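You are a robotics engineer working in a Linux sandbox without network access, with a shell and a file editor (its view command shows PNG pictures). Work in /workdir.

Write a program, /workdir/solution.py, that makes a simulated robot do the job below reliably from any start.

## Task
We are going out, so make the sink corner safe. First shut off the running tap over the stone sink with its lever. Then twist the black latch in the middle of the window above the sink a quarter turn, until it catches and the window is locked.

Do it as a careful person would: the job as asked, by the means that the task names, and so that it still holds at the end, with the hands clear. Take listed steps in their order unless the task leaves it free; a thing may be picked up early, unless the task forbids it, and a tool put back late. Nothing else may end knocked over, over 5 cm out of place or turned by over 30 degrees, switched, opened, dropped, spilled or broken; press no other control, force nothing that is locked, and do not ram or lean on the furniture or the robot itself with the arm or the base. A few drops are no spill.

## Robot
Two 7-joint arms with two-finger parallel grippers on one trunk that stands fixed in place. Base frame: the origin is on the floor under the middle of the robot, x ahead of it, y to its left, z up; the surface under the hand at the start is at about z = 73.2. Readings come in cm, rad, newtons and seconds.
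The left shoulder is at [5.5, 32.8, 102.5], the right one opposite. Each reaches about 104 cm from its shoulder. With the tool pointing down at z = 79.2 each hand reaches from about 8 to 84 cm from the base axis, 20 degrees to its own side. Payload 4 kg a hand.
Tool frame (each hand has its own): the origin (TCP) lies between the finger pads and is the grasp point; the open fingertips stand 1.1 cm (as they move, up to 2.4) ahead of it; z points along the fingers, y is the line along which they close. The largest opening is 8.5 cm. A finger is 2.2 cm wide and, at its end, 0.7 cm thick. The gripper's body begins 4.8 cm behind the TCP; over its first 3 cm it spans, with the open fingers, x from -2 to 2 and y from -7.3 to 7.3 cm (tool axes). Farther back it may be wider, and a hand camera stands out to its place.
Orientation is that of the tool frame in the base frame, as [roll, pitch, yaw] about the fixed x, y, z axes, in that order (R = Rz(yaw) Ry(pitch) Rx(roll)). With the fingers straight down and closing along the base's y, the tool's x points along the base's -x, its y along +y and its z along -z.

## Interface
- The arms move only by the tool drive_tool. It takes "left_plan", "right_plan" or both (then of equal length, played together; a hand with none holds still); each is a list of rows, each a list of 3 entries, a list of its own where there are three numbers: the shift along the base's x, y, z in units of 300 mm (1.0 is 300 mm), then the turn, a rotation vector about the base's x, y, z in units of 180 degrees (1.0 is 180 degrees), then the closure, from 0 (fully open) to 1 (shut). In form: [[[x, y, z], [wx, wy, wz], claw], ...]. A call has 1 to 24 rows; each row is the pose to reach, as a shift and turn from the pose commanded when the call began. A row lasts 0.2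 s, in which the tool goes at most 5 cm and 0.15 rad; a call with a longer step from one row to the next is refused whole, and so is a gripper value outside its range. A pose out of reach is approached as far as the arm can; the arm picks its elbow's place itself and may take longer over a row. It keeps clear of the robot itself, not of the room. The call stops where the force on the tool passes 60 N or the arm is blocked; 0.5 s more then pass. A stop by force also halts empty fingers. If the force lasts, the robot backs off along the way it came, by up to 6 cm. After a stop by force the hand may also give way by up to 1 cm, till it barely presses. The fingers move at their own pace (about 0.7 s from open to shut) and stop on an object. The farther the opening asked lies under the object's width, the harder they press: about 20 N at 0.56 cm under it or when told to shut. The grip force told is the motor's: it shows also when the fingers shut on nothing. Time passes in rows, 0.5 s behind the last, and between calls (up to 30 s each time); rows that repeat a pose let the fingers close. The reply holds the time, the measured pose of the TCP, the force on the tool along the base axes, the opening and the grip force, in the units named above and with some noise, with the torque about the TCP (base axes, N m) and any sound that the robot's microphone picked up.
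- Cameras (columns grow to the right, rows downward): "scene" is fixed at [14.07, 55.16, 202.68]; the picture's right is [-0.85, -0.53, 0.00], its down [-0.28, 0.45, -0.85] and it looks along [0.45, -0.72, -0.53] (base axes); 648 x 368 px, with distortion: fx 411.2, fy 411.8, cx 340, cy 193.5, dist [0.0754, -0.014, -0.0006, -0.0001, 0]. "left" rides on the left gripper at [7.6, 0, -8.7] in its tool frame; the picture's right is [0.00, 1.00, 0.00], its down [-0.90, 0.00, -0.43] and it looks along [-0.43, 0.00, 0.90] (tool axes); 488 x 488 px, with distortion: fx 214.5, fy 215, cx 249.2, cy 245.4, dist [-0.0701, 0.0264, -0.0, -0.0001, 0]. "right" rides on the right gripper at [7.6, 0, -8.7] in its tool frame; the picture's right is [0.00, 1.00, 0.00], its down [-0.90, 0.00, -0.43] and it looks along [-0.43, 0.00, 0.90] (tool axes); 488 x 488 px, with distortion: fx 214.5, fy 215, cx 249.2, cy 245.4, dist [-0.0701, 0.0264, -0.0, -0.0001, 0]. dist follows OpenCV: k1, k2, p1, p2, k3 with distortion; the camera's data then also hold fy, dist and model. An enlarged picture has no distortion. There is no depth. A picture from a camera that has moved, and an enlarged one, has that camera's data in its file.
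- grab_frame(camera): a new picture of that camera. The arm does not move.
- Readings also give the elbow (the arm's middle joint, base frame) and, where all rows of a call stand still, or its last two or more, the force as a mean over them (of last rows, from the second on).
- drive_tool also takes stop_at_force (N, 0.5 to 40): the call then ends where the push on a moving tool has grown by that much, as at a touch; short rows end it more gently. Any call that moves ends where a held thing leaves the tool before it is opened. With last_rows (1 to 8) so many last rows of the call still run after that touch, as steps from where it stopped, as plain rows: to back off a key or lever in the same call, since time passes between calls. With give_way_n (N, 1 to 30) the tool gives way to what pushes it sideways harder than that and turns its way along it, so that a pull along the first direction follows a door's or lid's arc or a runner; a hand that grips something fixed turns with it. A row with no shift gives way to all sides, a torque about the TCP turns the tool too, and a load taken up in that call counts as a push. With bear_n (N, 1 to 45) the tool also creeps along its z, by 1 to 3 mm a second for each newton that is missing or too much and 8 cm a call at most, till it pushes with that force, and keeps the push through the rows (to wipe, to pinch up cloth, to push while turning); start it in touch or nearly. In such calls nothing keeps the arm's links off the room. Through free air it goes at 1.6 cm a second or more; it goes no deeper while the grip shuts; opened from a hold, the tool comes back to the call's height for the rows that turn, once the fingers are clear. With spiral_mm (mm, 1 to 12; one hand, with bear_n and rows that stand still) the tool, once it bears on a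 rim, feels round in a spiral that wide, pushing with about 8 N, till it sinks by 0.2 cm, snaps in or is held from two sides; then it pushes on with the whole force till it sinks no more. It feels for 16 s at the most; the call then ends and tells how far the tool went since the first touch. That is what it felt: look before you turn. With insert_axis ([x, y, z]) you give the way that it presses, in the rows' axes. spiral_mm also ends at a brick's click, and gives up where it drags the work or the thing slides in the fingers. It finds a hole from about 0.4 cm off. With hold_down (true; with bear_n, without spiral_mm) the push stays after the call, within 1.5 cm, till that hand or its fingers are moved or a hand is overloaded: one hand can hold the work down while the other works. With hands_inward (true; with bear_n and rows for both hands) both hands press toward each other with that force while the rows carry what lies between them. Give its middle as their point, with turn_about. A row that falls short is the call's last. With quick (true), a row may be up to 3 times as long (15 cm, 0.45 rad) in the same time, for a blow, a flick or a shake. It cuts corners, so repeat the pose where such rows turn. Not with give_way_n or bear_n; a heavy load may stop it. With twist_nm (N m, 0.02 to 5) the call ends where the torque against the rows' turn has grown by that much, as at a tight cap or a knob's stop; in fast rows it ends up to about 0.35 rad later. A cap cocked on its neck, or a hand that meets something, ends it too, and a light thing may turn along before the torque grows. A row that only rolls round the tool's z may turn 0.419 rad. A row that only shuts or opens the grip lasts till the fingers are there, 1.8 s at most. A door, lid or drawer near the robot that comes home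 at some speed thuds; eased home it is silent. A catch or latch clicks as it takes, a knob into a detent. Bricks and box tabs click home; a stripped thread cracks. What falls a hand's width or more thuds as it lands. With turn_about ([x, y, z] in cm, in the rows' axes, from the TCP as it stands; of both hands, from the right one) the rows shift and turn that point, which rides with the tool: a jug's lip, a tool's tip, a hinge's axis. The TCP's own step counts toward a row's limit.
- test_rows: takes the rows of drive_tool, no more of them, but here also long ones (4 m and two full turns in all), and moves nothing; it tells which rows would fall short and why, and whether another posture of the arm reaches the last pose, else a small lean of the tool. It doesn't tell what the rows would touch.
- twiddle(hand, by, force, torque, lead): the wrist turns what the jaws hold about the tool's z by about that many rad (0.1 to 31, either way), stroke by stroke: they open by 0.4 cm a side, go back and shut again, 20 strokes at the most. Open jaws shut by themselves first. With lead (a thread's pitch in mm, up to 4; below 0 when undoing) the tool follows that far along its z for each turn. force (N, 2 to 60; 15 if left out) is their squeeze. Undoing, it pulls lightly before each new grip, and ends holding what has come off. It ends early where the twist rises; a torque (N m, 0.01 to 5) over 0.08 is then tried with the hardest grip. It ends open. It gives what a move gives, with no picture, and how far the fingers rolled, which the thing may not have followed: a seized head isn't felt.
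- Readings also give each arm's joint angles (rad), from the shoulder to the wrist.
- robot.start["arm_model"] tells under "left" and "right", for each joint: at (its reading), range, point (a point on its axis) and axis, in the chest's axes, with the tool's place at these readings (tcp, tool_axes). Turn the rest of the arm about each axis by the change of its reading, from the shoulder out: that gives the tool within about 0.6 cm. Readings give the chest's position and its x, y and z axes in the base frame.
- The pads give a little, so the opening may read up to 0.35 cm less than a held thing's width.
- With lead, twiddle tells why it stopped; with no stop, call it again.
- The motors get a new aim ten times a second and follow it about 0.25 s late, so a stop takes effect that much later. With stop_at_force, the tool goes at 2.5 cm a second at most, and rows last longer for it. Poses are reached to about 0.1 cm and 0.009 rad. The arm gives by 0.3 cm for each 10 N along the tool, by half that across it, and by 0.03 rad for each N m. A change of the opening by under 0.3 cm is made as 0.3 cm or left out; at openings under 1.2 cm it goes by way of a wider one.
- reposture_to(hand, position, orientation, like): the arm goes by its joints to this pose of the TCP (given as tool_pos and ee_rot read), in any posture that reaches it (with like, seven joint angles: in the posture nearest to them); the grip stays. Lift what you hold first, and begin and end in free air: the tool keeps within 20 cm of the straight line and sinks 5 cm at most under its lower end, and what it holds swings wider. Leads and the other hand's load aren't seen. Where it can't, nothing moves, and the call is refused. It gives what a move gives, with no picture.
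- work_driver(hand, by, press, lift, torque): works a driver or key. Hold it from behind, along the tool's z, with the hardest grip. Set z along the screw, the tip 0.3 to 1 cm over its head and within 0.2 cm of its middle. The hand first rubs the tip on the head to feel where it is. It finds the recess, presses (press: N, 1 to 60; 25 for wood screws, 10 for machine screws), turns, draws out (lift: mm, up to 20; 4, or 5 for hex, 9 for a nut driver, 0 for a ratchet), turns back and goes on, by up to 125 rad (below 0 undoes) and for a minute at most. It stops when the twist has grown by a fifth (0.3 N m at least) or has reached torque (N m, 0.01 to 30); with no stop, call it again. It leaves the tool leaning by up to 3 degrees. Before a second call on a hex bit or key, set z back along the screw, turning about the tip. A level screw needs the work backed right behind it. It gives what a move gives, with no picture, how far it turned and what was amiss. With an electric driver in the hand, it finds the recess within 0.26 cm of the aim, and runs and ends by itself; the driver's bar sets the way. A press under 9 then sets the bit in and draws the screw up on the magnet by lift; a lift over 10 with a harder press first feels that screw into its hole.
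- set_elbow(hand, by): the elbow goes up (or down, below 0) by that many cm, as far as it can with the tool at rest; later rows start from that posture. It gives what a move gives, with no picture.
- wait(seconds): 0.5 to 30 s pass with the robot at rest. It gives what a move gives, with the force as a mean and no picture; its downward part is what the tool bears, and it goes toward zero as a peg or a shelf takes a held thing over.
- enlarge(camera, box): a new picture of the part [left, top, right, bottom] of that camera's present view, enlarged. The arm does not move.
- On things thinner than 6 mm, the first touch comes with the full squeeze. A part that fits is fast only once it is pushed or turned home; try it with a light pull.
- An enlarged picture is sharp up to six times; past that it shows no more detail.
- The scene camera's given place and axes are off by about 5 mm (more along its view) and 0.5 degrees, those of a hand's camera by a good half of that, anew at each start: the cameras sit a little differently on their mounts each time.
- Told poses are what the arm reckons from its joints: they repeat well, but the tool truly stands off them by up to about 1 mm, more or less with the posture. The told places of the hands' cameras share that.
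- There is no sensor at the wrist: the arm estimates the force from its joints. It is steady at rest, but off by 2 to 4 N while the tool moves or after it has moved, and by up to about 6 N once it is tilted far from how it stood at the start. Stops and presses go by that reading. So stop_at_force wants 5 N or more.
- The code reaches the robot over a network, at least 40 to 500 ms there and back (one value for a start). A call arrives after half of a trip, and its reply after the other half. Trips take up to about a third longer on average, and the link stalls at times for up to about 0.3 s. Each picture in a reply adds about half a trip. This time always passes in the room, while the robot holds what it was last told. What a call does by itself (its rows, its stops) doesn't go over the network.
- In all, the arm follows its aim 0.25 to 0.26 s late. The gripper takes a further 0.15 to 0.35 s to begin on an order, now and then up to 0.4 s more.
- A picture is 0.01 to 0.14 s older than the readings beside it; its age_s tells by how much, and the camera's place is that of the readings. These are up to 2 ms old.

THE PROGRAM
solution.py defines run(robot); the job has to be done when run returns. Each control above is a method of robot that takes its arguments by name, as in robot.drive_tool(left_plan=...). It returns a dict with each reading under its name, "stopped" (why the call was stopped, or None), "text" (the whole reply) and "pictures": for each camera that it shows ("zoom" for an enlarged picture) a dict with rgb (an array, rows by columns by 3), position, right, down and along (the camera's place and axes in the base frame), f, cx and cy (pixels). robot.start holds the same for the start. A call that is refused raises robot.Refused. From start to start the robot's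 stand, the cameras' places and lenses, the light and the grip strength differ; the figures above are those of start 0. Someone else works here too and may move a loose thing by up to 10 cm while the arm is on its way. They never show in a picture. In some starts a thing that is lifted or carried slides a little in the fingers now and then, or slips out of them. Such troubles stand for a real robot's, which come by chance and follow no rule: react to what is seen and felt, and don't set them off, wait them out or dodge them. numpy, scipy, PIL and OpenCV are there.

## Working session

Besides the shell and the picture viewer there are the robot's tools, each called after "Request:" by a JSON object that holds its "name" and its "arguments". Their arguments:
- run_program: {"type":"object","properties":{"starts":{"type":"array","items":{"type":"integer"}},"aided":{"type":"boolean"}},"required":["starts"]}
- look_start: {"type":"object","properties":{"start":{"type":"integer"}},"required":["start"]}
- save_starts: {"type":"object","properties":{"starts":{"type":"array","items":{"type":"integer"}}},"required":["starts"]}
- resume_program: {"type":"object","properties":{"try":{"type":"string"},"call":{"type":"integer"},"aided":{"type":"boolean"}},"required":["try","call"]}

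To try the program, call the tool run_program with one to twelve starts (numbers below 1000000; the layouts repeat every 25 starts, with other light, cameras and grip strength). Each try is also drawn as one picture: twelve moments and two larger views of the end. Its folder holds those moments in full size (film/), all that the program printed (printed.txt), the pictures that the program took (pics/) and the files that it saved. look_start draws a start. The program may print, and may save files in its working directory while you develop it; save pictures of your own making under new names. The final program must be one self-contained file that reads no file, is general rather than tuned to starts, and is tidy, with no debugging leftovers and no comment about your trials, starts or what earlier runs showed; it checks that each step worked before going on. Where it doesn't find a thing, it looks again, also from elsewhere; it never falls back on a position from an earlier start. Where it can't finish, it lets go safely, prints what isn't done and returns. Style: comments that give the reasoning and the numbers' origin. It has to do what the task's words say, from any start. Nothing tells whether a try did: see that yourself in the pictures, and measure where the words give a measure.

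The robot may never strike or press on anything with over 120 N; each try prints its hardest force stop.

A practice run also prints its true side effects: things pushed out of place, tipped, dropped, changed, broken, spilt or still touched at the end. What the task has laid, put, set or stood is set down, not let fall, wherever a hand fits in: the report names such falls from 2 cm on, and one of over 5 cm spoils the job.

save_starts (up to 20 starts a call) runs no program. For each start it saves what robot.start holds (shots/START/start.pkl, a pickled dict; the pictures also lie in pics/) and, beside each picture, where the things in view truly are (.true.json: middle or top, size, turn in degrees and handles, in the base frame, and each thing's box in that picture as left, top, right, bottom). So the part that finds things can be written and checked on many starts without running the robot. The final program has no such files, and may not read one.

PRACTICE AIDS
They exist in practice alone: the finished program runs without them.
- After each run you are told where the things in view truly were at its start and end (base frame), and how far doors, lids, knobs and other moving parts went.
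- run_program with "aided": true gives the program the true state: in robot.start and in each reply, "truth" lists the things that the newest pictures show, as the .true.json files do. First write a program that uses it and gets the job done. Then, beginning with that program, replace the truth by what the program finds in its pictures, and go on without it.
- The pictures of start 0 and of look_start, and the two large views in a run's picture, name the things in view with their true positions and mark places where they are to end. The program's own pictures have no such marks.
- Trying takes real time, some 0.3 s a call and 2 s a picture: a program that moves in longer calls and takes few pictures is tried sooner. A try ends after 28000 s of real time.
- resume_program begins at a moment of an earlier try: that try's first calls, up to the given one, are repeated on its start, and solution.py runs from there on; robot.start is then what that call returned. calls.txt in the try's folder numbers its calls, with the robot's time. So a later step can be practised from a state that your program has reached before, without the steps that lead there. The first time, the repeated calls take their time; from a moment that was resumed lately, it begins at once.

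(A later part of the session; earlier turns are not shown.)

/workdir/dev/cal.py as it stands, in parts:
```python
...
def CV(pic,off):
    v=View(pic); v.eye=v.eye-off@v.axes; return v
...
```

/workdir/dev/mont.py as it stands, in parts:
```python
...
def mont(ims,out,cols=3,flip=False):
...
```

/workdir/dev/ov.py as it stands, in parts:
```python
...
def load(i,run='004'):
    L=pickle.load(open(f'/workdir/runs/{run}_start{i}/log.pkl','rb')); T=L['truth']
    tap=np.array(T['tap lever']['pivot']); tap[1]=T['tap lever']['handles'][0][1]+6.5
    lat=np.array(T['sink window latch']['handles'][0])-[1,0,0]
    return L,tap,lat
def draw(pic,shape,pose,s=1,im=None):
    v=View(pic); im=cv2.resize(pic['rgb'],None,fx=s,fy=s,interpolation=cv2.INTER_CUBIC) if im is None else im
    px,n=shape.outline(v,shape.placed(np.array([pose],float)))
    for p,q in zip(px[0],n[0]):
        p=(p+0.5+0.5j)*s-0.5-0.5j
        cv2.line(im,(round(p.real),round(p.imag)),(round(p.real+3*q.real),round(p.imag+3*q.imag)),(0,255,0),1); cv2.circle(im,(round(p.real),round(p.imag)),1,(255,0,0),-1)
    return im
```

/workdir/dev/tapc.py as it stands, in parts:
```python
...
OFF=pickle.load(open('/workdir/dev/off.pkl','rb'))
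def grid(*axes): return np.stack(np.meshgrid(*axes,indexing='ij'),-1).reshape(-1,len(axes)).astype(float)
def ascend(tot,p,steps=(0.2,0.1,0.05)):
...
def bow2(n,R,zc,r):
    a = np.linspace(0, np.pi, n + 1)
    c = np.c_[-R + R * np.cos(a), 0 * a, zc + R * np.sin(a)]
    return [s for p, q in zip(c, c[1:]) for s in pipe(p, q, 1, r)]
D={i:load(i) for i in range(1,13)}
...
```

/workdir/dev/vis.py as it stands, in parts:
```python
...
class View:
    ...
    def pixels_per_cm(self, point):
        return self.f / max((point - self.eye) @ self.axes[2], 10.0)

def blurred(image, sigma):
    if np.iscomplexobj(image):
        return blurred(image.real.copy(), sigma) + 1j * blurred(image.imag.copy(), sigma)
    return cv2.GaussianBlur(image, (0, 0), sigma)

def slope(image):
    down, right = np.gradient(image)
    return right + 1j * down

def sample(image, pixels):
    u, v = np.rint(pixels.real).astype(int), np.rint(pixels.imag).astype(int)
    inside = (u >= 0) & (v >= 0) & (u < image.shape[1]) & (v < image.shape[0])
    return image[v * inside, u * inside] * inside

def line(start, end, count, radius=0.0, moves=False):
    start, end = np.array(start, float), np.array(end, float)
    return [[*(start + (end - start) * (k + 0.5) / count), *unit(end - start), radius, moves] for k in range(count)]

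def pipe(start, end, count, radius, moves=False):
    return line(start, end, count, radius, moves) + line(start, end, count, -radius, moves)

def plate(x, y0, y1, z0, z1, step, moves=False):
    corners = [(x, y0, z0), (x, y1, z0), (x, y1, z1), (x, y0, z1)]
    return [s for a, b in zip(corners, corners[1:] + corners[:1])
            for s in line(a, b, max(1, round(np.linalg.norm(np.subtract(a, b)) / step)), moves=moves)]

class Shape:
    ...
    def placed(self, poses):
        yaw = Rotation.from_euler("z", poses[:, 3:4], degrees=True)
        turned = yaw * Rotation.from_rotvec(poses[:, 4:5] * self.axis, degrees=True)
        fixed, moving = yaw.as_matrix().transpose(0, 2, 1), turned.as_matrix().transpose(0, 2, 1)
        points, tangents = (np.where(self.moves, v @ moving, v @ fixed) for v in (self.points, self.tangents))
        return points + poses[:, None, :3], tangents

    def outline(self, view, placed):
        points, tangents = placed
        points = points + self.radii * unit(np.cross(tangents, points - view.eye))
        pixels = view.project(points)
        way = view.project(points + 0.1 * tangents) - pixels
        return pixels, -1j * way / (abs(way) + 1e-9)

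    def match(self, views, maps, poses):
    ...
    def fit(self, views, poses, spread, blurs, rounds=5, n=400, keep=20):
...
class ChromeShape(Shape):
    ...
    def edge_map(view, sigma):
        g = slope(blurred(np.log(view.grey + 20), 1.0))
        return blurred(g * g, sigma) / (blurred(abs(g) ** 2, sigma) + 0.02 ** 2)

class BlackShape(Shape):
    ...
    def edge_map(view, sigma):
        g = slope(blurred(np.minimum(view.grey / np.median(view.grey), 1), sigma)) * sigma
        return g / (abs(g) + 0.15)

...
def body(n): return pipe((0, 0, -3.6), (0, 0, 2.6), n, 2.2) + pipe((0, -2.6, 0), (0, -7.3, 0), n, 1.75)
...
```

```bash
cd /workdir && cat solution.py && for f in ov cal fing coarse tapc mont; do echo "#### $f"; cat dev/$f.py; done
```

```text
import numpy as np, pickle
from scipy.spatial.transform import Rotation as Rot
def aim(yaw,pitch,roll=0):
    # tool z at yaw (left +), pitch (up +); roll 0: camera below, -90: camera on the right
    R0=np.array([[0,0,1],[0,1,0],[-1,0,0.]])
    return Rot.from_euler('ZYX',[yaw,-pitch,roll],degrees=True).as_matrix()@R0
class A:
    def __init__(s,robot): s.r=robot; s.last=robot.start; s.log={}; s.claw=0
    def pose(s,h='right'): return np.array(s.last[h+'_tool_pos']),Rot.from_euler('xyz',s.last[h+'_ee_rot']).as_matrix()
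    def go(s,p,R,claw=None,step=4,turn=0.13,hold=0,**kw):
        h='right'
        if claw is not None: s.claw=claw
        p0,R0=s.pose(h); d=np.array(p)-p0; w=Rot.from_matrix(R@R0.T).as_rotvec()
        n=int(max(np.linalg.norm(d)/step,np.linalg.norm(w)/turn,0))+1
        rows=[[list(d*min(k,n)/n/30),list(w*min(k,n)/n/np.pi),s.claw] for k in range(1,n+1+hold)]
        s.last=L=s.r.drive_tool(**{h+'_plan':rows},**kw)
        print('go',np.round(p,1),'->',L[h+'_tool_pos'],'q',L[h+'_joint angles'],'el',L[h+'_elbow'],'F',L['right_wrist_force'],L['right_ft_torque'],'w',L['right_width'],L['stopped'],[ (k,v) for k,v in L.items() if not k.startswith(('left','right','chest','text','pictures','truth','stopped'))])
    def shot(s,name,target=None,half=60):
        h='right'
        r=s.r.grab_frame(camera=h); pic=r['pictures'][h]; s.log[name]=pic
        if target is not None:
            d=np.array(target)-pic['position']; u=pic['cx']+pic['f']*(d@pic['right'])/(d@pic['along']); v=pic['cy']+pic['f']*(d@pic['down'])/(d@pic['along'])
            r=s.r.enlarge(camera=h,box=[int(u-half),int(v-half),int(u+half),int(v+half)]); s.log[name+'z']=r['pictures']['zoom']
        print(name,[(t['name'],t.get('now')) for t in r['truth']])

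def run(robot):
    a=A(robot); T={t['name']:t for t in robot.start['truth']}
    hub=np.array(T['tap lever']['pivot']); hub[1]=T['tap lever']['handles'][0][1]
    tap=hub+[0,6.5,0]
    lat=np.array(T['sink window latch']['handles'][0])-[1,0,0]
    a.log['truth']=T
    a.go([37,-34,126],aim(25,-35)); a.shot('A')
    a.go([37,-16,126],aim(5,-35)); a.shot('B')
    a.go(tap+[-27,-22,30],aim(30,-40)); a.shot('S',tap+[-15,0,8],100)
    a.go(tap+[-13,-19,16],aim(40,-40)); a.shot('C',hub+[0,2,4],70)
    a.go(tap+[-16,-13.5,16],aim(20,-40)); a.shot('D',hub+[0,2,4],70)
    R=aim(20,-35,-90); z=R[:,2]
    def tip(ang): 
        ang=np.radians(ang); return hub+8.3*np.array([-np.sin(ang),0,np.cos(ang)])-[0.55,0,0]-2.4*z+0.7*R[:,1]*np.sign(-R[2,1])
    a.go(tip(20)-[2,0,0]-4*z,R,claw=1)
    a.go(tip(20)-[1,0,0],R,step=1.5)
    a.go(tip(4),R,step=0.2,stop_at_force=16)
    a.go(tip(-12),R,step=0.12,stop_at_force=12)
    print(a.last['text'])
    a.go(tip(20)-[2,0,0]-4*z,R,step=2)
    a.go(tap+[-16,-13.5,16],aim(20,-40),claw=0); a.shot('D2',hub+[0,2,4],70)
    a.go(tap+[-13,-19,16],aim(40,-40)); a.shot('C2',hub+[0,2,4],70)
    a.go(tap+[-27,-22,30],aim(30,-40)); a.shot('S2',tap+[-15,0,8],100)
    a.go(tap+[-26,-22,55],aim(20,0)); a.shot('G')
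    a.go(tap+[-24,-6,60],aim(0,0)); a.shot('H')
    a.go(lat+[-12,0,0],aim(0,0,0)); a.shot('I',lat+[1,1,0],100)
    a.go(lat+[-12,0,0],aim(0,0,-90)); a.shot('K',lat+[1,1,0],100)
    a.go(lat+[-12,0,0],aim(0,0,-180)); a.shot('I2',lat+[1,1,0],100)
    a.go(lat+[-12,9,0],aim(0,0,-90)); a.shot('J',lat+[1,1,0],100)
    a.go(lat+[-6,0,0],aim(0,0,-90),claw=0.45)
    a.go(lat+[-0.1,0,0],aim(0,0,-90),step=0.5,stop_at_force=10)
    a.go(lat+[-0.1,0,0],aim(0,0,-90),claw=1,hold=4)
    for ang in [80,96]:
        a.go(lat+[-0.1,0,0],aim(0,0,-90-ang),turn=0.08 if ang<90 else 0.02,hold=2,twist_nm=0.6)
        print(a.last['text'])
    p,R=a.pose()
    a.go(p,R,claw=0.55,hold=3)
    a.go(lat+[-12,0,0],R,step=1.5)
    a.go(lat+[-12,0,0],aim(0,0,-180),claw=0,hold=3); a.shot('O',lat+[1,1,0],100)
    a.go(lat+[-12,9,0],aim(0,0,-90)); a.shot('J2',lat+[1,1,0],100)
    pickle.dump(a.log,open('log.pkl','wb'))
#### ov
import sys,pickle; sys.path.insert(0,'/workdir/dev')
from vis import *; from mont import mont
def load(i,run='004'):
    L=pickle.load(open(f'/workdir/runs/{run}_start{i}/log.pkl','rb')); T=L['truth']
    tap=np.array(T['tap lever']['pivot']); tap[1]=T['tap lever']['handles'][0][1]+6.5
    lat=np.array(T['sink window latch']['handles'][0])-[1,0,0]
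    return L,tap,lat
def draw(pic,shape,pose,s=1,im=None):
    v=View(pic); im=cv2.resize(pic['rgb'],None,fx=s,fy=s,interpolation=cv2.INTER_CUBIC) if im is None else im
    px,n=shape.outline(v,shape.placed(np.array([pose],float)))
    for p,q in zip(px[0],n[0]):
        p=(p+0.5+0.5j)*s-0.5-0.5j
        cv2.line(im,(round(p.real),round(p.imag)),(round(p.real+3*q.real),round(p.imag+3*q.imag)),(0,255,0),1); cv2.circle(im,(round(p.real),round(p.imag)),1,(255,0,0),-1)
    return im
#### cal
import sys,time; sys.path.insert(0,'/workdir/dev')
from ov import *
from fing import in_tool
np.set_printoptions(precision=2,suppress=True,linewidth=190)
def fingers(w=4.25,t=0.7,h=1.1,tip=1.1):
    S=[]
    for s in (1,-1):
        c=[(-h,s*w,-2.2),(-h,s*w,tip),(h,s*w,tip),(h,s*(w+t),tip),(h,s*(w+t),0.2)][::s]
        S+=[x for a,b in zip(c,c[1:]) for x in line(a,b,round(np.linalg.norm(np.subtract(a,b))/0.1))]
    return BlackShape(S,(1,0,0))
def calib(i):
    s=pickle.load(open(f'/workdir/shots/{i}/start.pkl','rb')); p=np.array(s['right_tool_pos']); R=Rotation.from_euler('xyz',s['right_ee_rot']).as_matrix()
    v=View(in_tool(s['pictures']['right'],p,R))
    pose,sc=fingers().fit([v],np.zeros((1,5)),[.4,.4,.4,0,0],[0.4,0.2,0.1,0.06],rounds=4)
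    return v.axes@pose[:3],sc
def CV(pic,off):
    v=View(pic); v.eye=v.eye-off@v.axes; return v
def mk(p,step=0.5):
    bw,bl,tx,tw,kx,k0,k1,k2,k3,rx,r0,r1,r2,r3=p
    return BlackShape(plate(0,-bw,bw,-bl,bl,step,True)+line((tx,1.5,-tw),(tx,7.3,-tw),12,moves=True)+line((tx,7.3,tw),(tx,1.5,tw),12,moves=True)+plate(kx,k0,k1,k2,k3,step)+plate(rx,r0,r1,r2,r3,step),(1,0,0))
if __name__=='__main__':
    S=mk([0.65,2.75,2.75,0.9,2.05,4.15,7.25,-3.5,1.1,2.55,0,2.75,-13.25,-10.3])
    E=[]
    for i in range(1,13):
        L,tap,lat=load(i); off,sc=calib(i); row=[]
        for o in (0*off,off):
            P,s=S.fit([CV(L[k],o) for k in ('Kz','Jz')],np.array([[*lat,0,90.]]),[.5,.5,.5,3,3],[0.4,0.2,0.1]); row+=list(P-[*lat,0,90])
            P,s2=MIXER.fit([CV(L[k],o) for k in ('Cz','Dz')],np.array([[*tap,0,20.]]),[.5,.5,.5,3,3],[0.4,0.2,0.1]); row+=list(P-[*tap,0,20])
        print(i,off,round(sc,2),np.array(row[10:]),round(s,2),round(s2,2)); E.append(row)
    print(np.mean(E,0).reshape(4,5),np.std(E,0).reshape(4,5),sep='\n')
#### fing
import sys; sys.path.insert(0,'/workdir/dev')
from ov import *
np.set_printoptions(precision=2,suppress=True,linewidth=170)
def in_tool(pic,p,R):
    q=dict(pic); q['position']=R.T@(pic['position']-p)
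    for k in ('right','down','along'): q[k]=R.T@pic[k]
    return q
def fingers(w=4.25,t=0.7,h=1.1,tip=1.1):
    S=[]
    for s in (1,-1):
        c=[(-h,s*w,-2.2),(-h,s*w,tip),(h,s*w,tip),(h,s*(w+t),tip),(h,s*(w+t),-1.5)][::s]
        S+=[x for a,b in zip(c,c[1:]) for x in line(a,b,max(2,round(np.linalg.norm(np.subtract(a,b))/0.25)))]
    return BlackShape(S,(1,0,0))
if __name__=='__main__':
    ims=[]
    for i in (1,2,7):
        s=pickle.load(open(f'/workdir/shots/{i}/start.pkl','rb')); p=np.array(s['right_tool_pos']); R=Rotation.from_euler('xyz',s['right_ee_rot']).as_matrix()
        q=in_tool(s['pictures']['right'],p,R); print(q['position'],q['right'],q['along'])
        ims.append(draw(q,fingers(),[0,0,0,0,0],4)[4*260:4*400,4*90:4*410])
    mont(ims,'/workdir/m.png',cols=1)
#### coarse
import sys; sys.path.insert(0,'/workdir/dev')
from cal import *
OFF=pickle.load(open('/workdir/dev/off.pkl','rb'))
def grid(*axes): return np.stack(np.meshgrid(*axes,indexing='ij'),-1).reshape(-1,len(axes)).astype(float)
def latch(step):
    return BlackShape(plate(-0.45,-.65,.65,-2.9,2.9,step,True)+line((1.9,1.5,-1),(1.9,7.3,-1),round(6/step),moves=True)+line((1.9,7.3,1),(1.9,1.5,1),round(6/step),moves=True)+plate(1.4,4.25,7.45,-3.55,1.15,step)+plate(1.75,.1,2.85,-13.2,-10.3,step),(1,0,0))
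def search(S,V,G,blur,spread,blurs):
    maps=[S.edge_map(v,blur*v.pixels_per_cm(G[:,:3].mean(0))) for v in V]
    s=S.match(V,maps,G); o=np.argsort(-s)
    return G[o],s[o]
for i in range(1,13):
    L,tap,lat=load(i); lat=lat+[1,0,0]; t=time.time()
    V=[CV(L[k],OFF[i]) for k in 'AB']
    G=grid(np.arange(55,86,2),np.arange(-45,16,1.5),np.arange(80,111,2),[-10,0,10],[0])
    P,s=search(TAP,V,G,0.7,0,0); far=np.linalg.norm(P[:,:3]-tap,axis=1)>6
    p,sc=TAP.fit(V,P[:50],[1,1,1,4,0],[0.7,0.4,0.25]); 
    p2,sc2=TAP.fit(V,P[far][:50],[1,1,1,4,0],[0.7,0.4,0.25]); 
    print(i,'tap',len(G),P[0]-[*tap,0,0],s[0].round(2),s[far][0].round(2),'|',p-[*tap,0,0],round(sc,2),'|',p2[:3]-tap,round(sc2,2),round(time.time()-t,1))
    t=time.time(); V=[CV(L[k],OFF[i]) for k in 'GH']; S=latch(1.5)
    G=grid(tap[0]+np.arange(-8,15,2),tap[1]+np.arange(-25,26,1),tap[2]+np.arange(35,95,1),[0],[90])
    P,s=search(S,V,G,0.7,0,0); far=np.linalg.norm(P[:,:3]-lat,axis=1)>6
    p,sc=S.fit(V,P[:50],[1,.6,.6,3,10],[0.7,0.4,0.25]); 
    p2,sc2=S.fit(V,P[far][:50],[1,.6,.6,3,10],[0.7,0.4,0.25]); 
    print(i,'lat',len(G),P[0]-[*lat,0,90],s[0].round(2),s[far][0].round(2),'|',p-[*lat,0,90],round(sc,2),'|',p2[:3]-lat,round(sc2,2),round(time.time()-t,1))
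#### tapc
import sys; sys.path.insert(0,'/workdir/dev')
from cal import *
OFF=pickle.load(open('/workdir/dev/off.pkl','rb'))
def grid(*axes): return np.stack(np.meshgrid(*axes,indexing='ij'),-1).reshape(-1,len(axes)).astype(float)
def ascend(tot,p,steps=(0.2,0.1,0.05)):
    p=np.array(p,float); best=tot(p)
    for d in steps:
        for rep in range(2):
          for k in range(len(p)):
            for sg in (1,-1):
                while True:
                    q=p.copy(); q[k]+=sg*d; s=tot(q)
                    if s>best+1e-5: p,best=q,s
                    else: break
    return p,best
def bow2(n,R,zc,r):
    a = np.linspace(0, np.pi, n + 1)
    c = np.c_[-R + R * np.cos(a), 0 * a, zc + R * np.sin(a)]
    return [s for p, q in zip(c, c[1:]) for s in pipe(p, q, 1, r)]
D={i:load(i) for i in range(1,13)}
if __name__=='__main__':
    X=[]
    for i,(L,tap,lat) in D.items():
        for k in ('A','S','B'):
            v=CV(L[k],OFF[i]); X.append((v,ChromeShape.edge_map(v,1.0),np.array([[*tap,0,20]])))
    def tot(p):
        S=ChromeShape(bow2(20,*p),(0,-1,0)); return np.mean([S.match([v],[m],q)[0] for v,m,q in X])
    p,b=ascend(tot,[9.5,19.5,1.0],(0.4,0.2,0.1)); print(p,b)
    S=ChromeShape(bow2(20,*p)+pipe((-19,0,15.3),(-19,0,-5),10,0.3),(0,-1,0))
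    ims=[]
    for i in (4,6):
        L,tap,lat=D[i]
        for k in ('A','B'):
            pic=dict(L[k]); pic['position']=CV(L[k],OFF[i]).eye; ims.append(draw(pic,S,[*tap,0,20],2)[:620,200:])
    mont(ims,'/workdir/m.png',cols=2,flip=True)
#### mont
import sys,pickle,numpy as np
from PIL import Image
def mont(ims,out,cols=3,flip=False):
    w=max(i.shape[1] for i in ims);h=max(i.shape[0] for i in ims)
    rows=(len(ims)+cols-1)//cols
    W=np.zeros((h*rows,w*cols,3),np.uint8)
    for k,i in enumerate(ims):
        if i.ndim==2: i=np.dstack([i]*3)
        if flip: i=i[::-1,::-1]
        W[(k//cols)*h:(k//cols)*h+i.shape[0],(k%cols)*w:(k%cols)*w+i.shape[1]]=i
    Image.fromarray(W).save(out)
```

```bash
cd /workdir && python3 -c "
import sys; sys.path.insert(0,'dev')
from ov import *
ims=[]
for i in (3,6,8):
    L,tap,lat=load(i); print(i,tap)
    for k in ('A','B','S'): ims.append(L[k]['rgb'])
mont(ims,'m.png',cols=3,flip=True)
"; nproc
```

```text
3 [66.  -7.  93.2]
6 [66.  -7.  93.2]
8 [ 66.  -12.   93.2]
2
```

View /workdir/m.png

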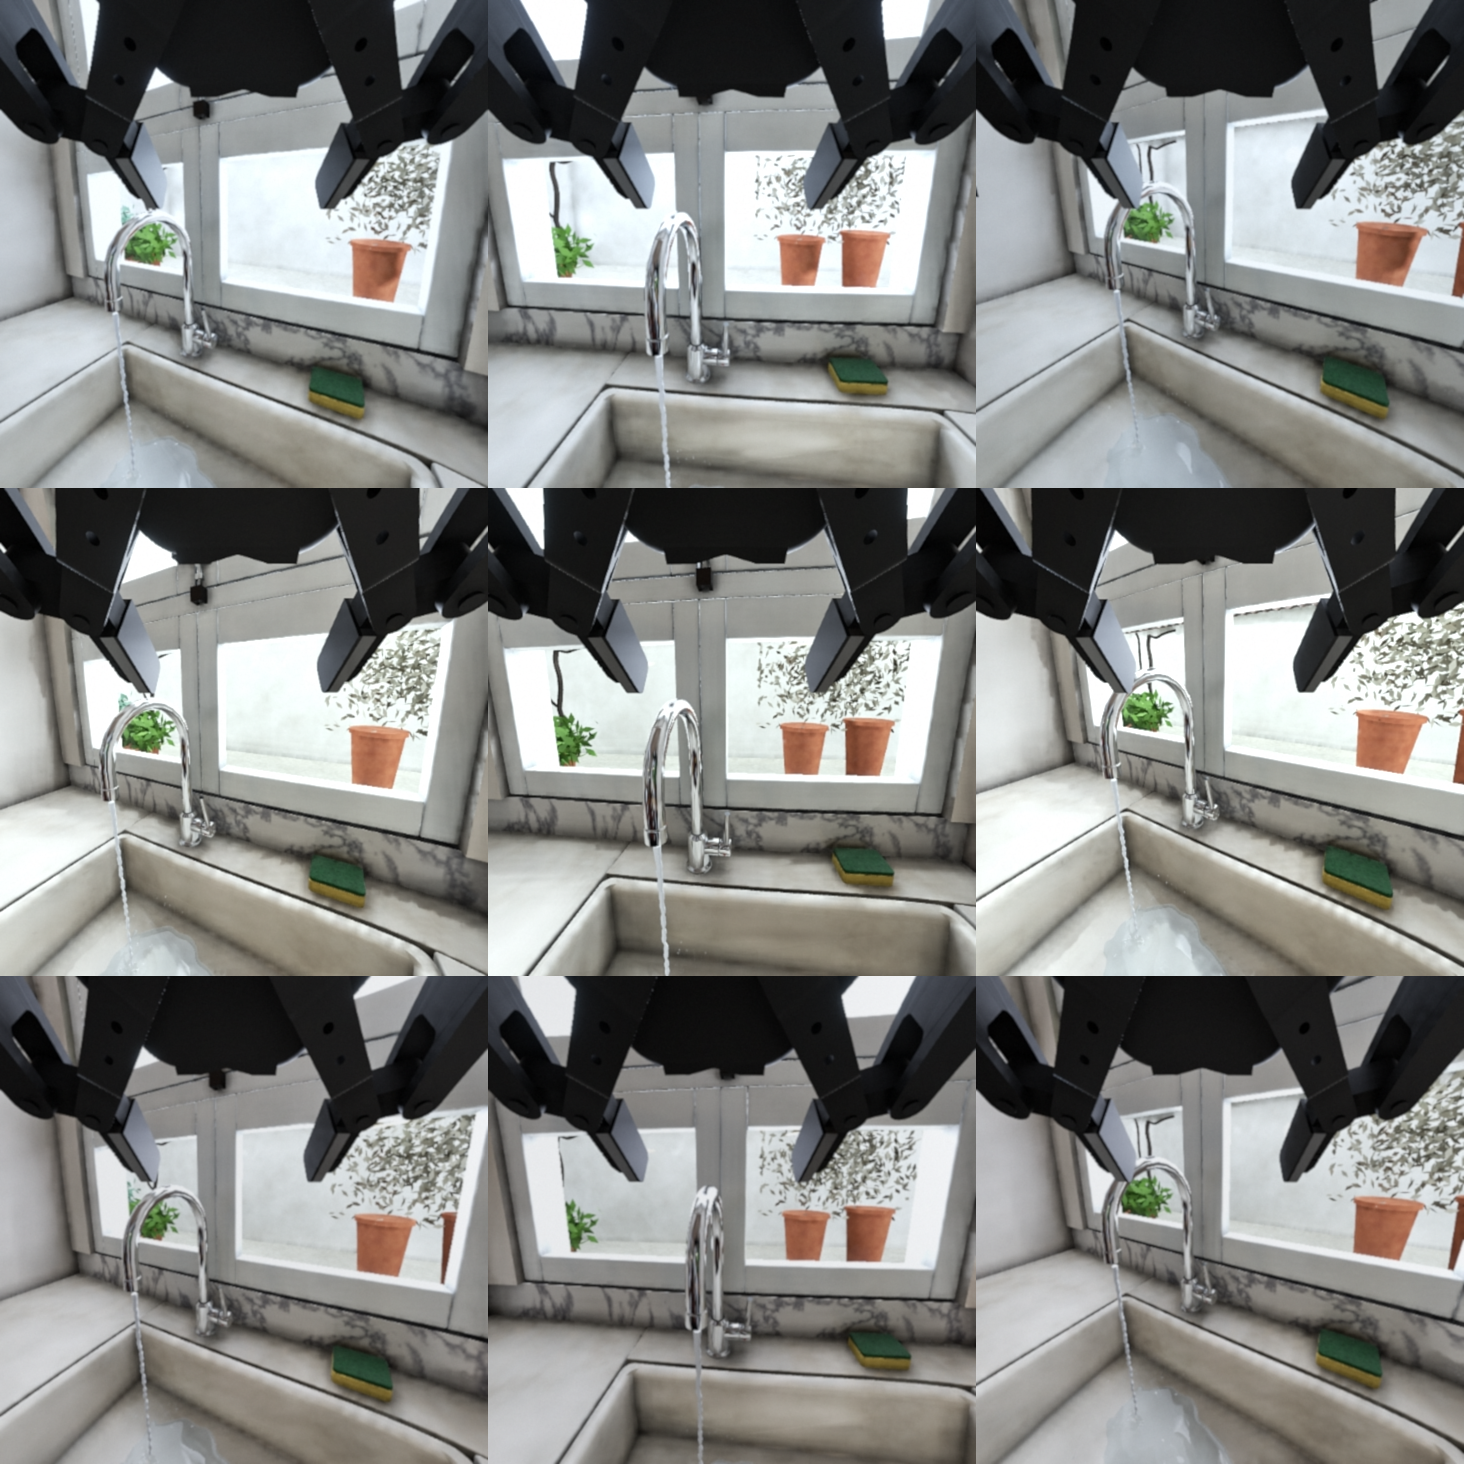

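```bash
cd /workdir && cat > dev/tapc2.py <<'EOF'
import sys; sys.path.insert(0,'/workdir/dev')
from tapc import *
def emap(view,sigma,eps,pre=0.8):
    g = slope(blurred(np.log(view.grey + 20), pre))
    return blurred(g * g, sigma) / (blurred(abs(g) ** 2, sigma) + eps ** 2)
def model(R=9.5,zc=20,r=0.7,n=10,stream=4):
    S=bow2(n,R,zc,r)+pipe((0,0,4),(0,0,zc),3,r)+pipe((-2*R,0,15.3),(-2*R,0,zc),1,r)+body(2)
    if stream: S+=pipe((-2*R,0,14),(-2*R,0,-2),stream,0.3)
    return ChromeShape(S,(0,-1,0))
def per(S,V,maps,poses):
    out=[]
    for b in np.array_split(poses,1+len(poses)//2000):
        pl=S.placed(b); o=[]
        for v,m in zip(V,maps):
            px,n=S.outline(v,pl); o.append((sample(m,px)*n.conj()**2).real)
        out.append(np.stack(o,1))
    return np.concatenate(out)
if __name__=='__main__':
  for eps in (0.02,0.04,0.08):
   for stream in (0,4):
    S=model(stream=stream); res=[]
    for i in (1,3,6,8,9,12):
        L,tap,lat=D[i]; V=[CV(L[k],OFF[i]) for k in 'AB']
        G=grid(np.arange(55,86,2),np.arange(-40,11,1.5),np.arange(82,105,2),[0],[0])
        maps=[emap(v,0.7*v.pixels_per_cm(G[:,:3].mean(0)),eps) for v in V]
        s=per(S,V,maps,G); far=np.linalg.norm(G[:,:3]-tap,axis=1)>5
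        m=s.mean((1,2)); mn=s.mean(2).min(1); pm=s.min(1).mean(1)
        res.append([[x[~far].max(),x[far].max()] for x in (m,mn,pm)])
    res=np.array(res); print(eps,stream,'ratio',(res[...,1]/res[...,0]).T.round(2).tolist(),res[...,0].mean(0))
EOF
time python3 dev/tapc2.py
```

```text
0.02 0 ratio [[0.89, 0.74, 0.77, 0.94, 0.74, 0.76], [0.75, 0.74, 0.76, 0.76, 0.68, 0.69], [0.77, 0.61, 0.68, 0.88, 0.63, 0.63]] [0.56 0.55 0.41]
0.02 4 ratio [[1.02, 0.76, 0.82, 0.97, 0.81, 0.75], [0.96, 0.7, 0.8, 0.89, 0.79, 0.68], [1.06, 0.65, 0.69, 0.89, 0.66, 0.68]] [0.51 0.5  0.37]
0.04 0 ratio [[0.89, 0.71, 0.73, 0.8, 0.72, 0.73], [0.73, 0.71, 0.73, 0.74, 0.64, 0.66], [0.78, 0.5, 0.54, 0.67, 0.52, 0.59]] [0.49 0.49 0.36]
0.04 4 ratio [[1.03, 0.73, 0.79, 0.87, 0.76, 0.72], [0.87, 0.71, 0.76, 0.8, 0.74, 0.69], [1.06, 0.6, 0.64, 0.88, 0.61, 0.66]] [0.45 0.43 0.31]
0.08 0 ratio [[0.91, 0.68, 0.7, 0.78, 0.68, 0.68], [0.57, 0.68, 0.7, 0.7, 0.61, 0.66], [0.79, 0.55, 0.58, 0.57, 0.56, 0.6]] [0.36 0.35 0.25]
0.08 4 ratio [[1.06, 0.73, 0.82, 0.88, 0.78, 0.72], [0.73, 0.73, 0.87, 0.78, 0.73, 0.74], [1.03, 0.66, 0.68, 0.85, 0.66, 0.68]] [0.32 0.3  0.21]
real	0m3.587s
user	0m3.467s
sys	0m0.304s
```

```bash
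cd /workdir && cat > dev/tapc3.py <<'EOF'
import sys; sys.path.insert(0,'/workdir/dev')
from tapc2 import *
X=[]
for i,(L,tap,lat) in D.items():
    for k in ('A','S','B'):
        v=CV(L[k],OFF[i]); X.append((v,emap(v,1.5,0.04),np.array([[*tap,0,20]])))
def bowm(p):
    R,zc,r=p
    return ChromeShape(bow2(30,R,zc,r),(0,-1,0))
for r in (0.0,0.4,0.6,0.8,1.0,1.15):
    def tot(p):
        S=bowm([*p,r]); return np.mean([S.match([v],[m],q)[0] for v,m,q in X])
    print(r,ascend(tot,[9.5,20],(0.4,0.2,0.1)))
S=model(9.5,20,1.1,20,0)
ims=[]
for i in (4,8):
    L,tap,lat=D[i]
    pic=dict(L['Sz']); pic['position']=CV(L['Sz'],OFF[i]).eye; ims.append(draw(pic,S,[*tap,0,20],1)); print(ims[-1].shape)
    pic=dict(L['A']); pic['position']=CV(L['A'],OFF[i]).eye; ims.append(draw(pic,S,[*tap,0,20],4)[4*100:4*300,4*220:4*420])
mont(ims,'/workdir/m.png',cols=2,flip=True)
EOF
time python3 dev/tapc3.py
```

```text
0.0 (array([ 9.3, 19.6]), np.float64(0.5255289198094499))
0.4 (array([ 9.6, 19.4]), np.float64(0.5483857523980158))
0.6 (array([ 9.9, 19.1]), np.float64(0.5689983782991046))
0.8 (array([ 9.7, 19.7]), np.float64(0.558435049652314))
1.0 (array([ 9.6, 19.9]), np.float64(0.5253851105957136))
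1.15 (array([ 9.5, 20.2]), np.float64(0.48806106499053253))
(488, 488, 3)
(488, 488, 3)
real	0m2.352s
user	0m2.311s
sys	0m0.239s
```

View /workdir/m.png

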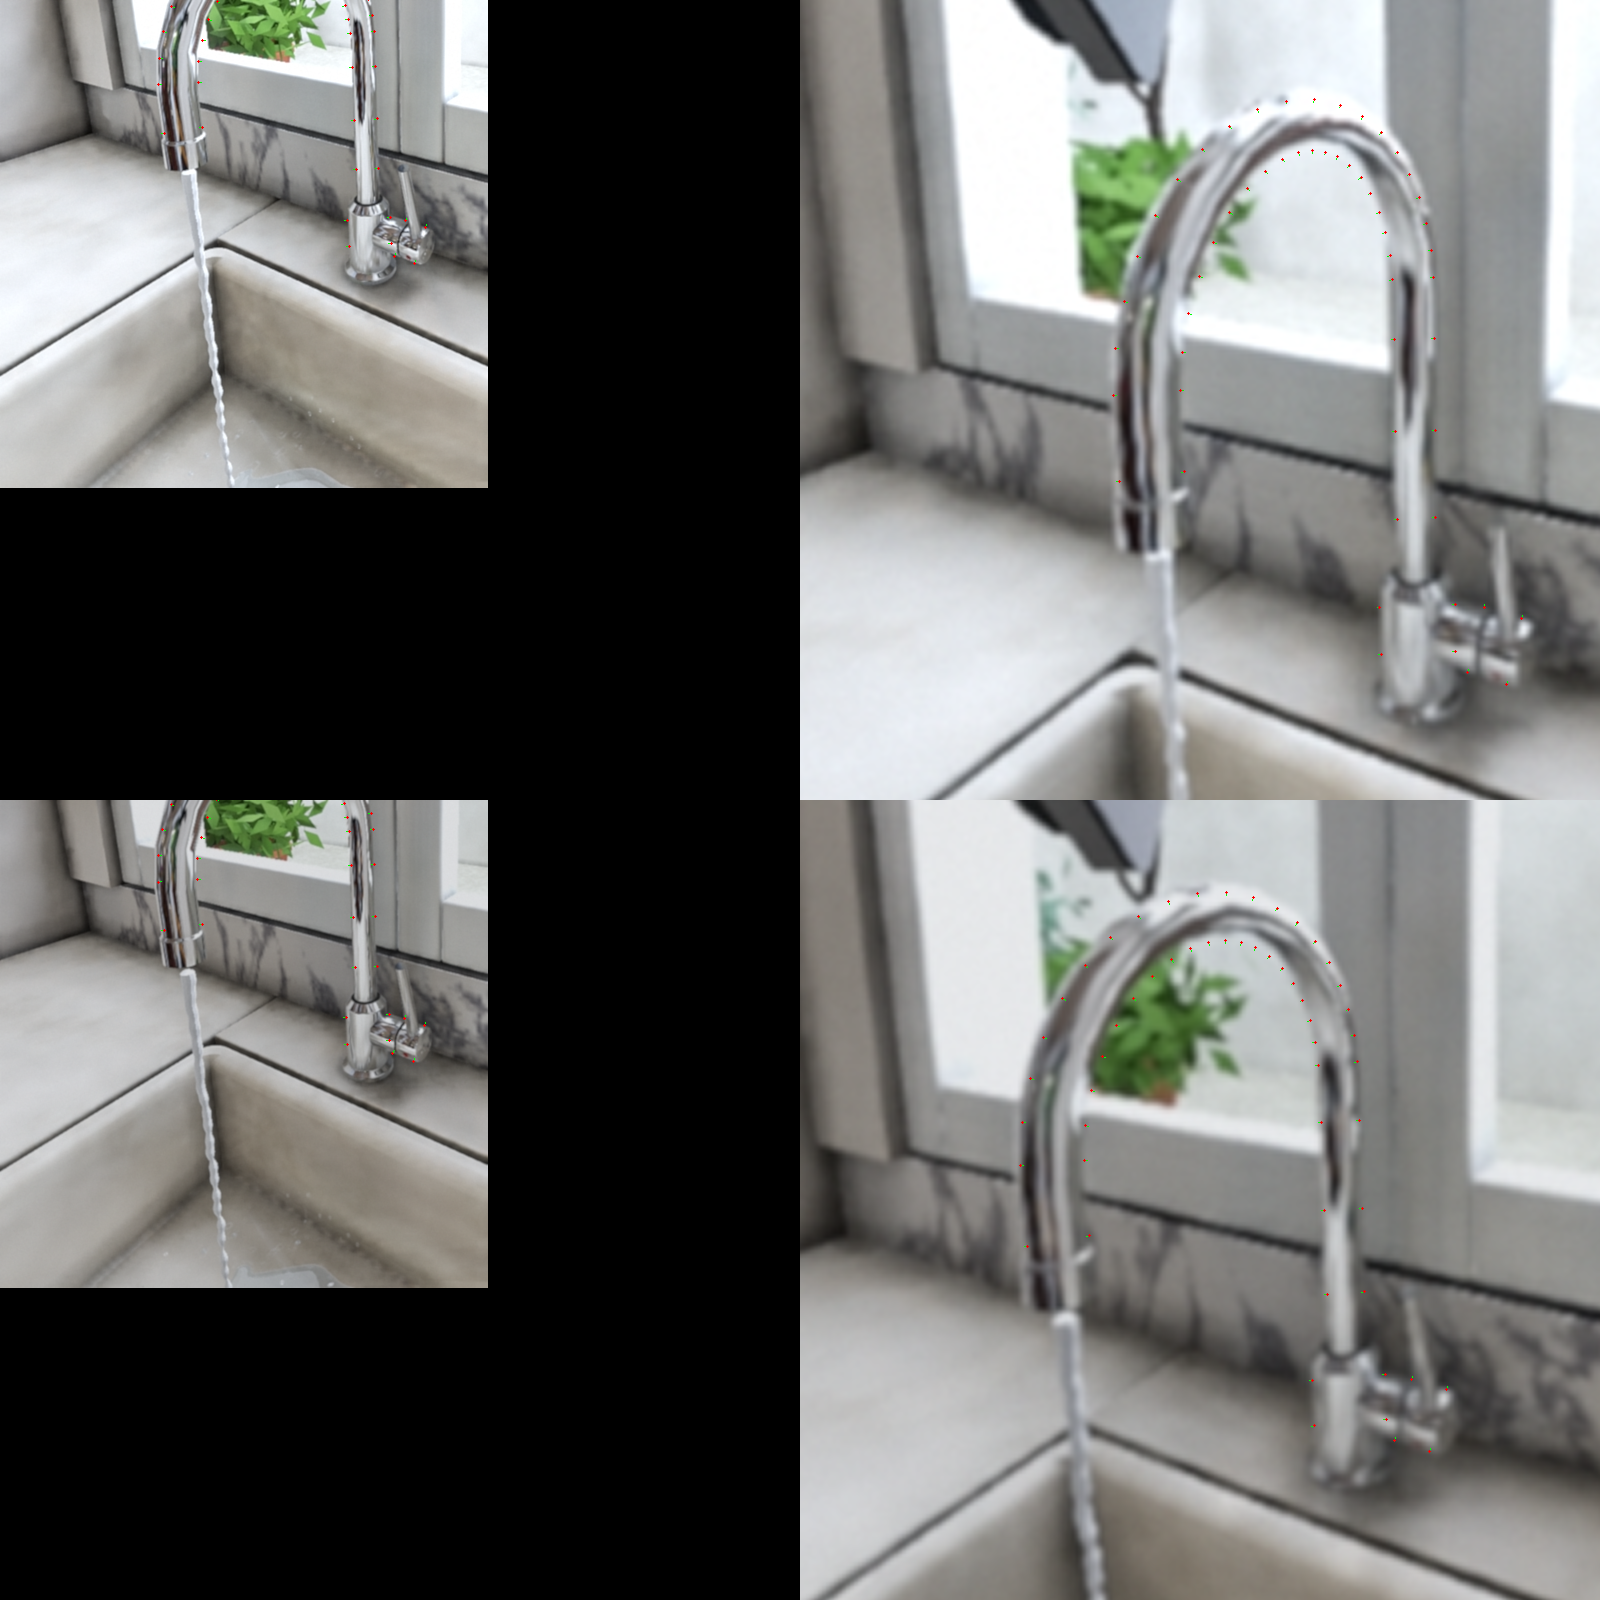

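```bash
cd /workdir && cat > dev/ev.py <<'EOF'
import sys; sys.path.insert(0,'/workdir/dev')
from tapc2 import *
import vis
MODE='mean'
def match(self, views, maps, poses):
    total = []
    for batch in np.array_split(poses, 1 + len(poses) // 2000):
        placed = self.placed(batch); pv=[]
        for view, edges in zip(views, maps):
            pixels, normals = self.outline(view, placed)
            pv.append((sample(edges, pixels) * normals.conj() ** self.power).real)
        total.append((np.min(pv,0) if MODE=='min' else np.mean(pv,0)).mean(1))
    return np.concatenate(total)
Shape.match=match
EPS=0.04
ChromeShape.edge_map=staticmethod(lambda v,s: emap(v,s,EPS))
def latch(step):
    return BlackShape(plate(-0.45,-.65,.65,-2.9,2.9,step,True)+line((1.9,1.5,-1),(1.9,7.3,-1),round(6/step),moves=True)+line((1.9,7.3,1),(1.9,1.5,1),round(6/step),moves=True)+plate(1.4,4.25,7.45,-3.55,1.15,step)+plate(1.75,.1,2.85,-13.2,-10.3,step),(1,0,0))
MIX=ChromeShape(pipe((0,-6.25,2.2),(0,-6.25,10.2),16,0.5,True)+pipe((0,0,-3.6),(0,0,2.6),8,2.05)+pipe((0,-2.6,0),(0,-7.3,0),8,1.7)+pipe((0,0,4.4),(0,0,13),8,0.95),(0,-1,0))
TAP=model(9.6,19.7,0.7,10,0)
def search(S,V,G,blur):
    maps=[S.edge_map(v,blur*v.pixels_per_cm(G[:,:3].mean(0))) for v in V]
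    s=S.match(V,maps,G); o=np.argsort(-s)
    return G[o],s[o]
def st(name,E):
    E=np.array(E); print(name,'mean',E.mean(0),'sd',E.std(0),'\n    min',E.min(0),'max',E.max(0))
if __name__=='__main__':
  for MODE in ('min','mean'):
    R={k:[] for k in ('tapc','tapfalse','mix','mix2','latc','latfalse','lat','lat2')}
    for i,(L,tap,lat) in D.items():
        lat=lat+[1,0,0]; W=lambda *ks:[CV(L[k],OFF[i]) for k in ks]
        V=W('A','B')
        G=grid(np.arange(55,86,2),np.arange(-45,16,1.5),np.arange(80,111,2),[-10,0,10],[0])
        P,s=search(TAP,V,G,0.7); far=np.linalg.norm(P[:,:3]-tap,axis=1)>6
        p,sc=TAP.fit(V,P[:50],[1,1,1,4,0],[0.7,0.4,0.25]); R['tapc'].append([*(p-[*tap,0,0]),sc])
        p2,sc2=TAP.fit(V,P[far][:50],[1,1,1,4,0],[0.7,0.4,0.25]); R['tapfalse'].append([sc2*(np.linalg.norm(p2[:3]-tap)>5),s[0],s[far][0]])
        for key,ks,a in (('mix',('Cz','Dz'),20),('mix2',('C2z','D2z'),0)):
            q,sc=MIX.fit(W(*ks),np.array([[*p[:4],b] for b in range(0,41,5)]),[1,1,1,3,6],[0.7,0.4,0.2,0.1]); R[key].append([*(q-[*tap,0,a]),sc])
        V=W('G','H'); S=latch(1.5)
        G=grid(tap[0]+np.arange(-8,15,2),tap[1]+np.arange(-25,26,1),tap[2]+np.arange(35,95,1),[0],[90])
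        P,s=search(S,V,G,0.7); far=np.linalg.norm(P[:,:3]-lat,axis=1)>6
        p,sc=S.fit(V,P[:50],[1,.6,.6,3,10],[0.7,0.4,0.25]); R['latc'].append([*(p-[*lat,0,90]),sc])
        p2,sc2=S.fit(V,P[far][:50],[1,.6,.6,3,10],[0.7,0.4,0.25]); R['latfalse'].append([sc2*(np.linalg.norm(p2[:3]-lat)>5),s[0],s[far][0]])
        for key,ks,a in (('lat',('Kz','Jz'),90),('lat2',('Oz','J2z'),0)):
            q,sc=latch(0.5).fit(W(*ks),np.array([[*p[:4],b] for b in range(0,91,5)]),[.7,.7,.7,3,6],[0.7,0.4,0.2,0.1]); R[key].append([*(q-[*lat,0,a]),sc])
    print('=====',MODE)
    for k in R: st(k,R[k])
EOF
time python3 dev/ev.py
```

```text
===== min
tapc mean [-0.37  0.08  0.44  0.6   0.    0.48] sd [0.2  0.27 0.36 0.87 0.   0.03] 
    min [-0.84 -0.28 -0.46 -0.46  0.    0.43] max [-0.04  0.75  0.97  2.15  0.    0.54]
tapfalse mean [0.27 0.38 0.27] sd [0.05 0.01 0.04] 
    min [0.21 0.36 0.19] max [0.34 0.4  0.33]
mix mean [-0.13  0.06 -0.28  3.8   2.72  0.39] sd [0.12 0.15 0.21 1.27 1.24 0.04] 
    min [-0.36 -0.25 -0.63  1.93  0.84  0.33] max [0.1  0.31 0.03 6.32 4.91 0.47]
mix2 mean [-0.17 -0.05  0.23 -3.57 -4.22  0.44] sd [0.12 0.09 0.16 0.73 1.13 0.04] 
    min [-0.38 -0.31 -0.09 -5.09 -5.95  0.39] max [ 0.07  0.09  0.47 -2.21 -1.92  0.52]
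latc mean [ 0.01  0.08 -0.3  -2.87  1.28  0.34] sd [0.12 0.11 0.24 0.88 1.21 0.01] 
    min [-0.24 -0.1  -0.87 -4.61 -1.06  0.32] max [ 0.19  0.22  0.05 -1.3   3.78  0.36]
latfalse mean [0.08 0.33 0.1 ] sd [0.04 0.01 0.  ] 
    min [0.   0.31 0.09] max [0.12 0.35 0.11]
lat mean [ 0.75  0.   -0.04  3.88 -0.83  0.3 ] sd [0.24 0.12 0.09 0.99 0.64 0.02] 
    min [ 0.22 -0.2  -0.23  1.2  -1.68  0.26] max [1.15 0.16 0.13 4.94 0.27 0.34]
lat2 mean [ 0.38 -0.02  0.    3.25  0.42  0.28] sd [0.47 0.07 0.08 2.11 0.24 0.04] 
    min [-0.38 -0.12 -0.15 -0.03  0.08  0.17] max [1.17 0.12 0.11 7.04 0.96 0.33]
===== mean
tapc mean [-0.23  0.14  0.2   0.57  0.    0.6 ] sd [0.43 0.29 0.47 0.58 0.   0.02] 
    min [-0.77 -0.18 -0.76 -0.3   0.    0.57] max [0.71 0.89 0.75 1.56 0.   0.63]
tapfalse mean [0.43 0.52 0.45] sd [0.2  0.02 0.03] 
    min [0.   0.49 0.41] max [0.58 0.55 0.5 ]
mix mean [-0.07  0.08 -0.1   1.11 -0.4   0.53] sd [0.13 0.12 0.18 0.86 0.79 0.04] 
    min [-0.35 -0.21 -0.41 -0.39 -1.67  0.48] max [0.18 0.22 0.22 2.65 0.95 0.59]
mix2 mean [-0.    0.12  0.09 -3.32 -4.59  0.56] sd [0.11 0.11 0.16 0.55 0.85 0.03] 
    min [-0.26 -0.13 -0.2  -4.07 -5.45  0.52] max [ 0.24  0.32  0.37 -2.05 -2.33  0.6 ]
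latc mean [-0.18 -0.01 -0.34 -3.32  0.58  0.4 ] sd [0.15 0.13 0.24 0.72 0.62 0.01] 
    min [-0.45 -0.31 -0.99 -4.77 -0.62  0.38] max [ 0.05  0.23 -0.03 -2.3   1.49  0.42]
latfalse mean [0.   0.39 0.21] sd [0.   0.01 0.  ] 
    min [0.   0.37 0.21] max [0.   0.41 0.22]
lat mean [ 0.74 -0.01 -0.04  3.89 -0.6   0.36] sd [0.1  0.11 0.09 0.8  0.55 0.01] 
    min [ 0.54 -0.18 -0.22  2.74 -1.29  0.34] max [0.9  0.15 0.13 5.18 0.34 0.38]
lat2 mean [ 0.02 -0.02  0.03  1.13  0.54  0.38] sd [0.23 0.07 0.07 0.65 0.35 0.03] 
    min [-0.39 -0.11 -0.14  0.29 -0.03  0.29] max [0.45 0.11 0.13 2.62 1.16 0.41]
real	0m52.506s
user	0m51.481s
sys	0m1.222s
```

```bash
cd /workdir && cat > dev/t1.py <<'EOF'
import sys; sys.path.insert(0,'/workdir/dev')
from ev import *
def dr(L,i,k,S,p,s=1.5):
    pic=dict(L[k]); pic['position']=CV(L[k],OFF[i]).eye
    pic['rgb']=(255*(pic['rgb']/255.)**0.6).astype(np.uint8)
    return draw(pic,S,p,s)
i=4; L,tap,lat=D[i]; lat=lat+[1,0,0]
ims=[dr(L,i,'Cz',MIX,[*tap,0,20]),dr(L,i,'Dz',MIX,[*tap,0,20]),dr(L,i,'C2z',MIX,[*tap,0,0]),dr(L,i,'D2z',MIX,[*tap,0,0])]
mont(ims,'/workdir/m.png',cols=2,flip=True)
S=latch(0.5)
ims=[dr(L,i,'Kz',S,[*lat,0,90]),dr(L,i,'Jz',S,[*lat,0,90]),dr(L,i,'Oz',S,[*lat,0,0]),dr(L,i,'J2z',S,[*lat,0,0])]
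mont(ims,'/workdir/m2.png',cols=2)
EOF
python3 dev/t1.py
```

```text
(no output)
```

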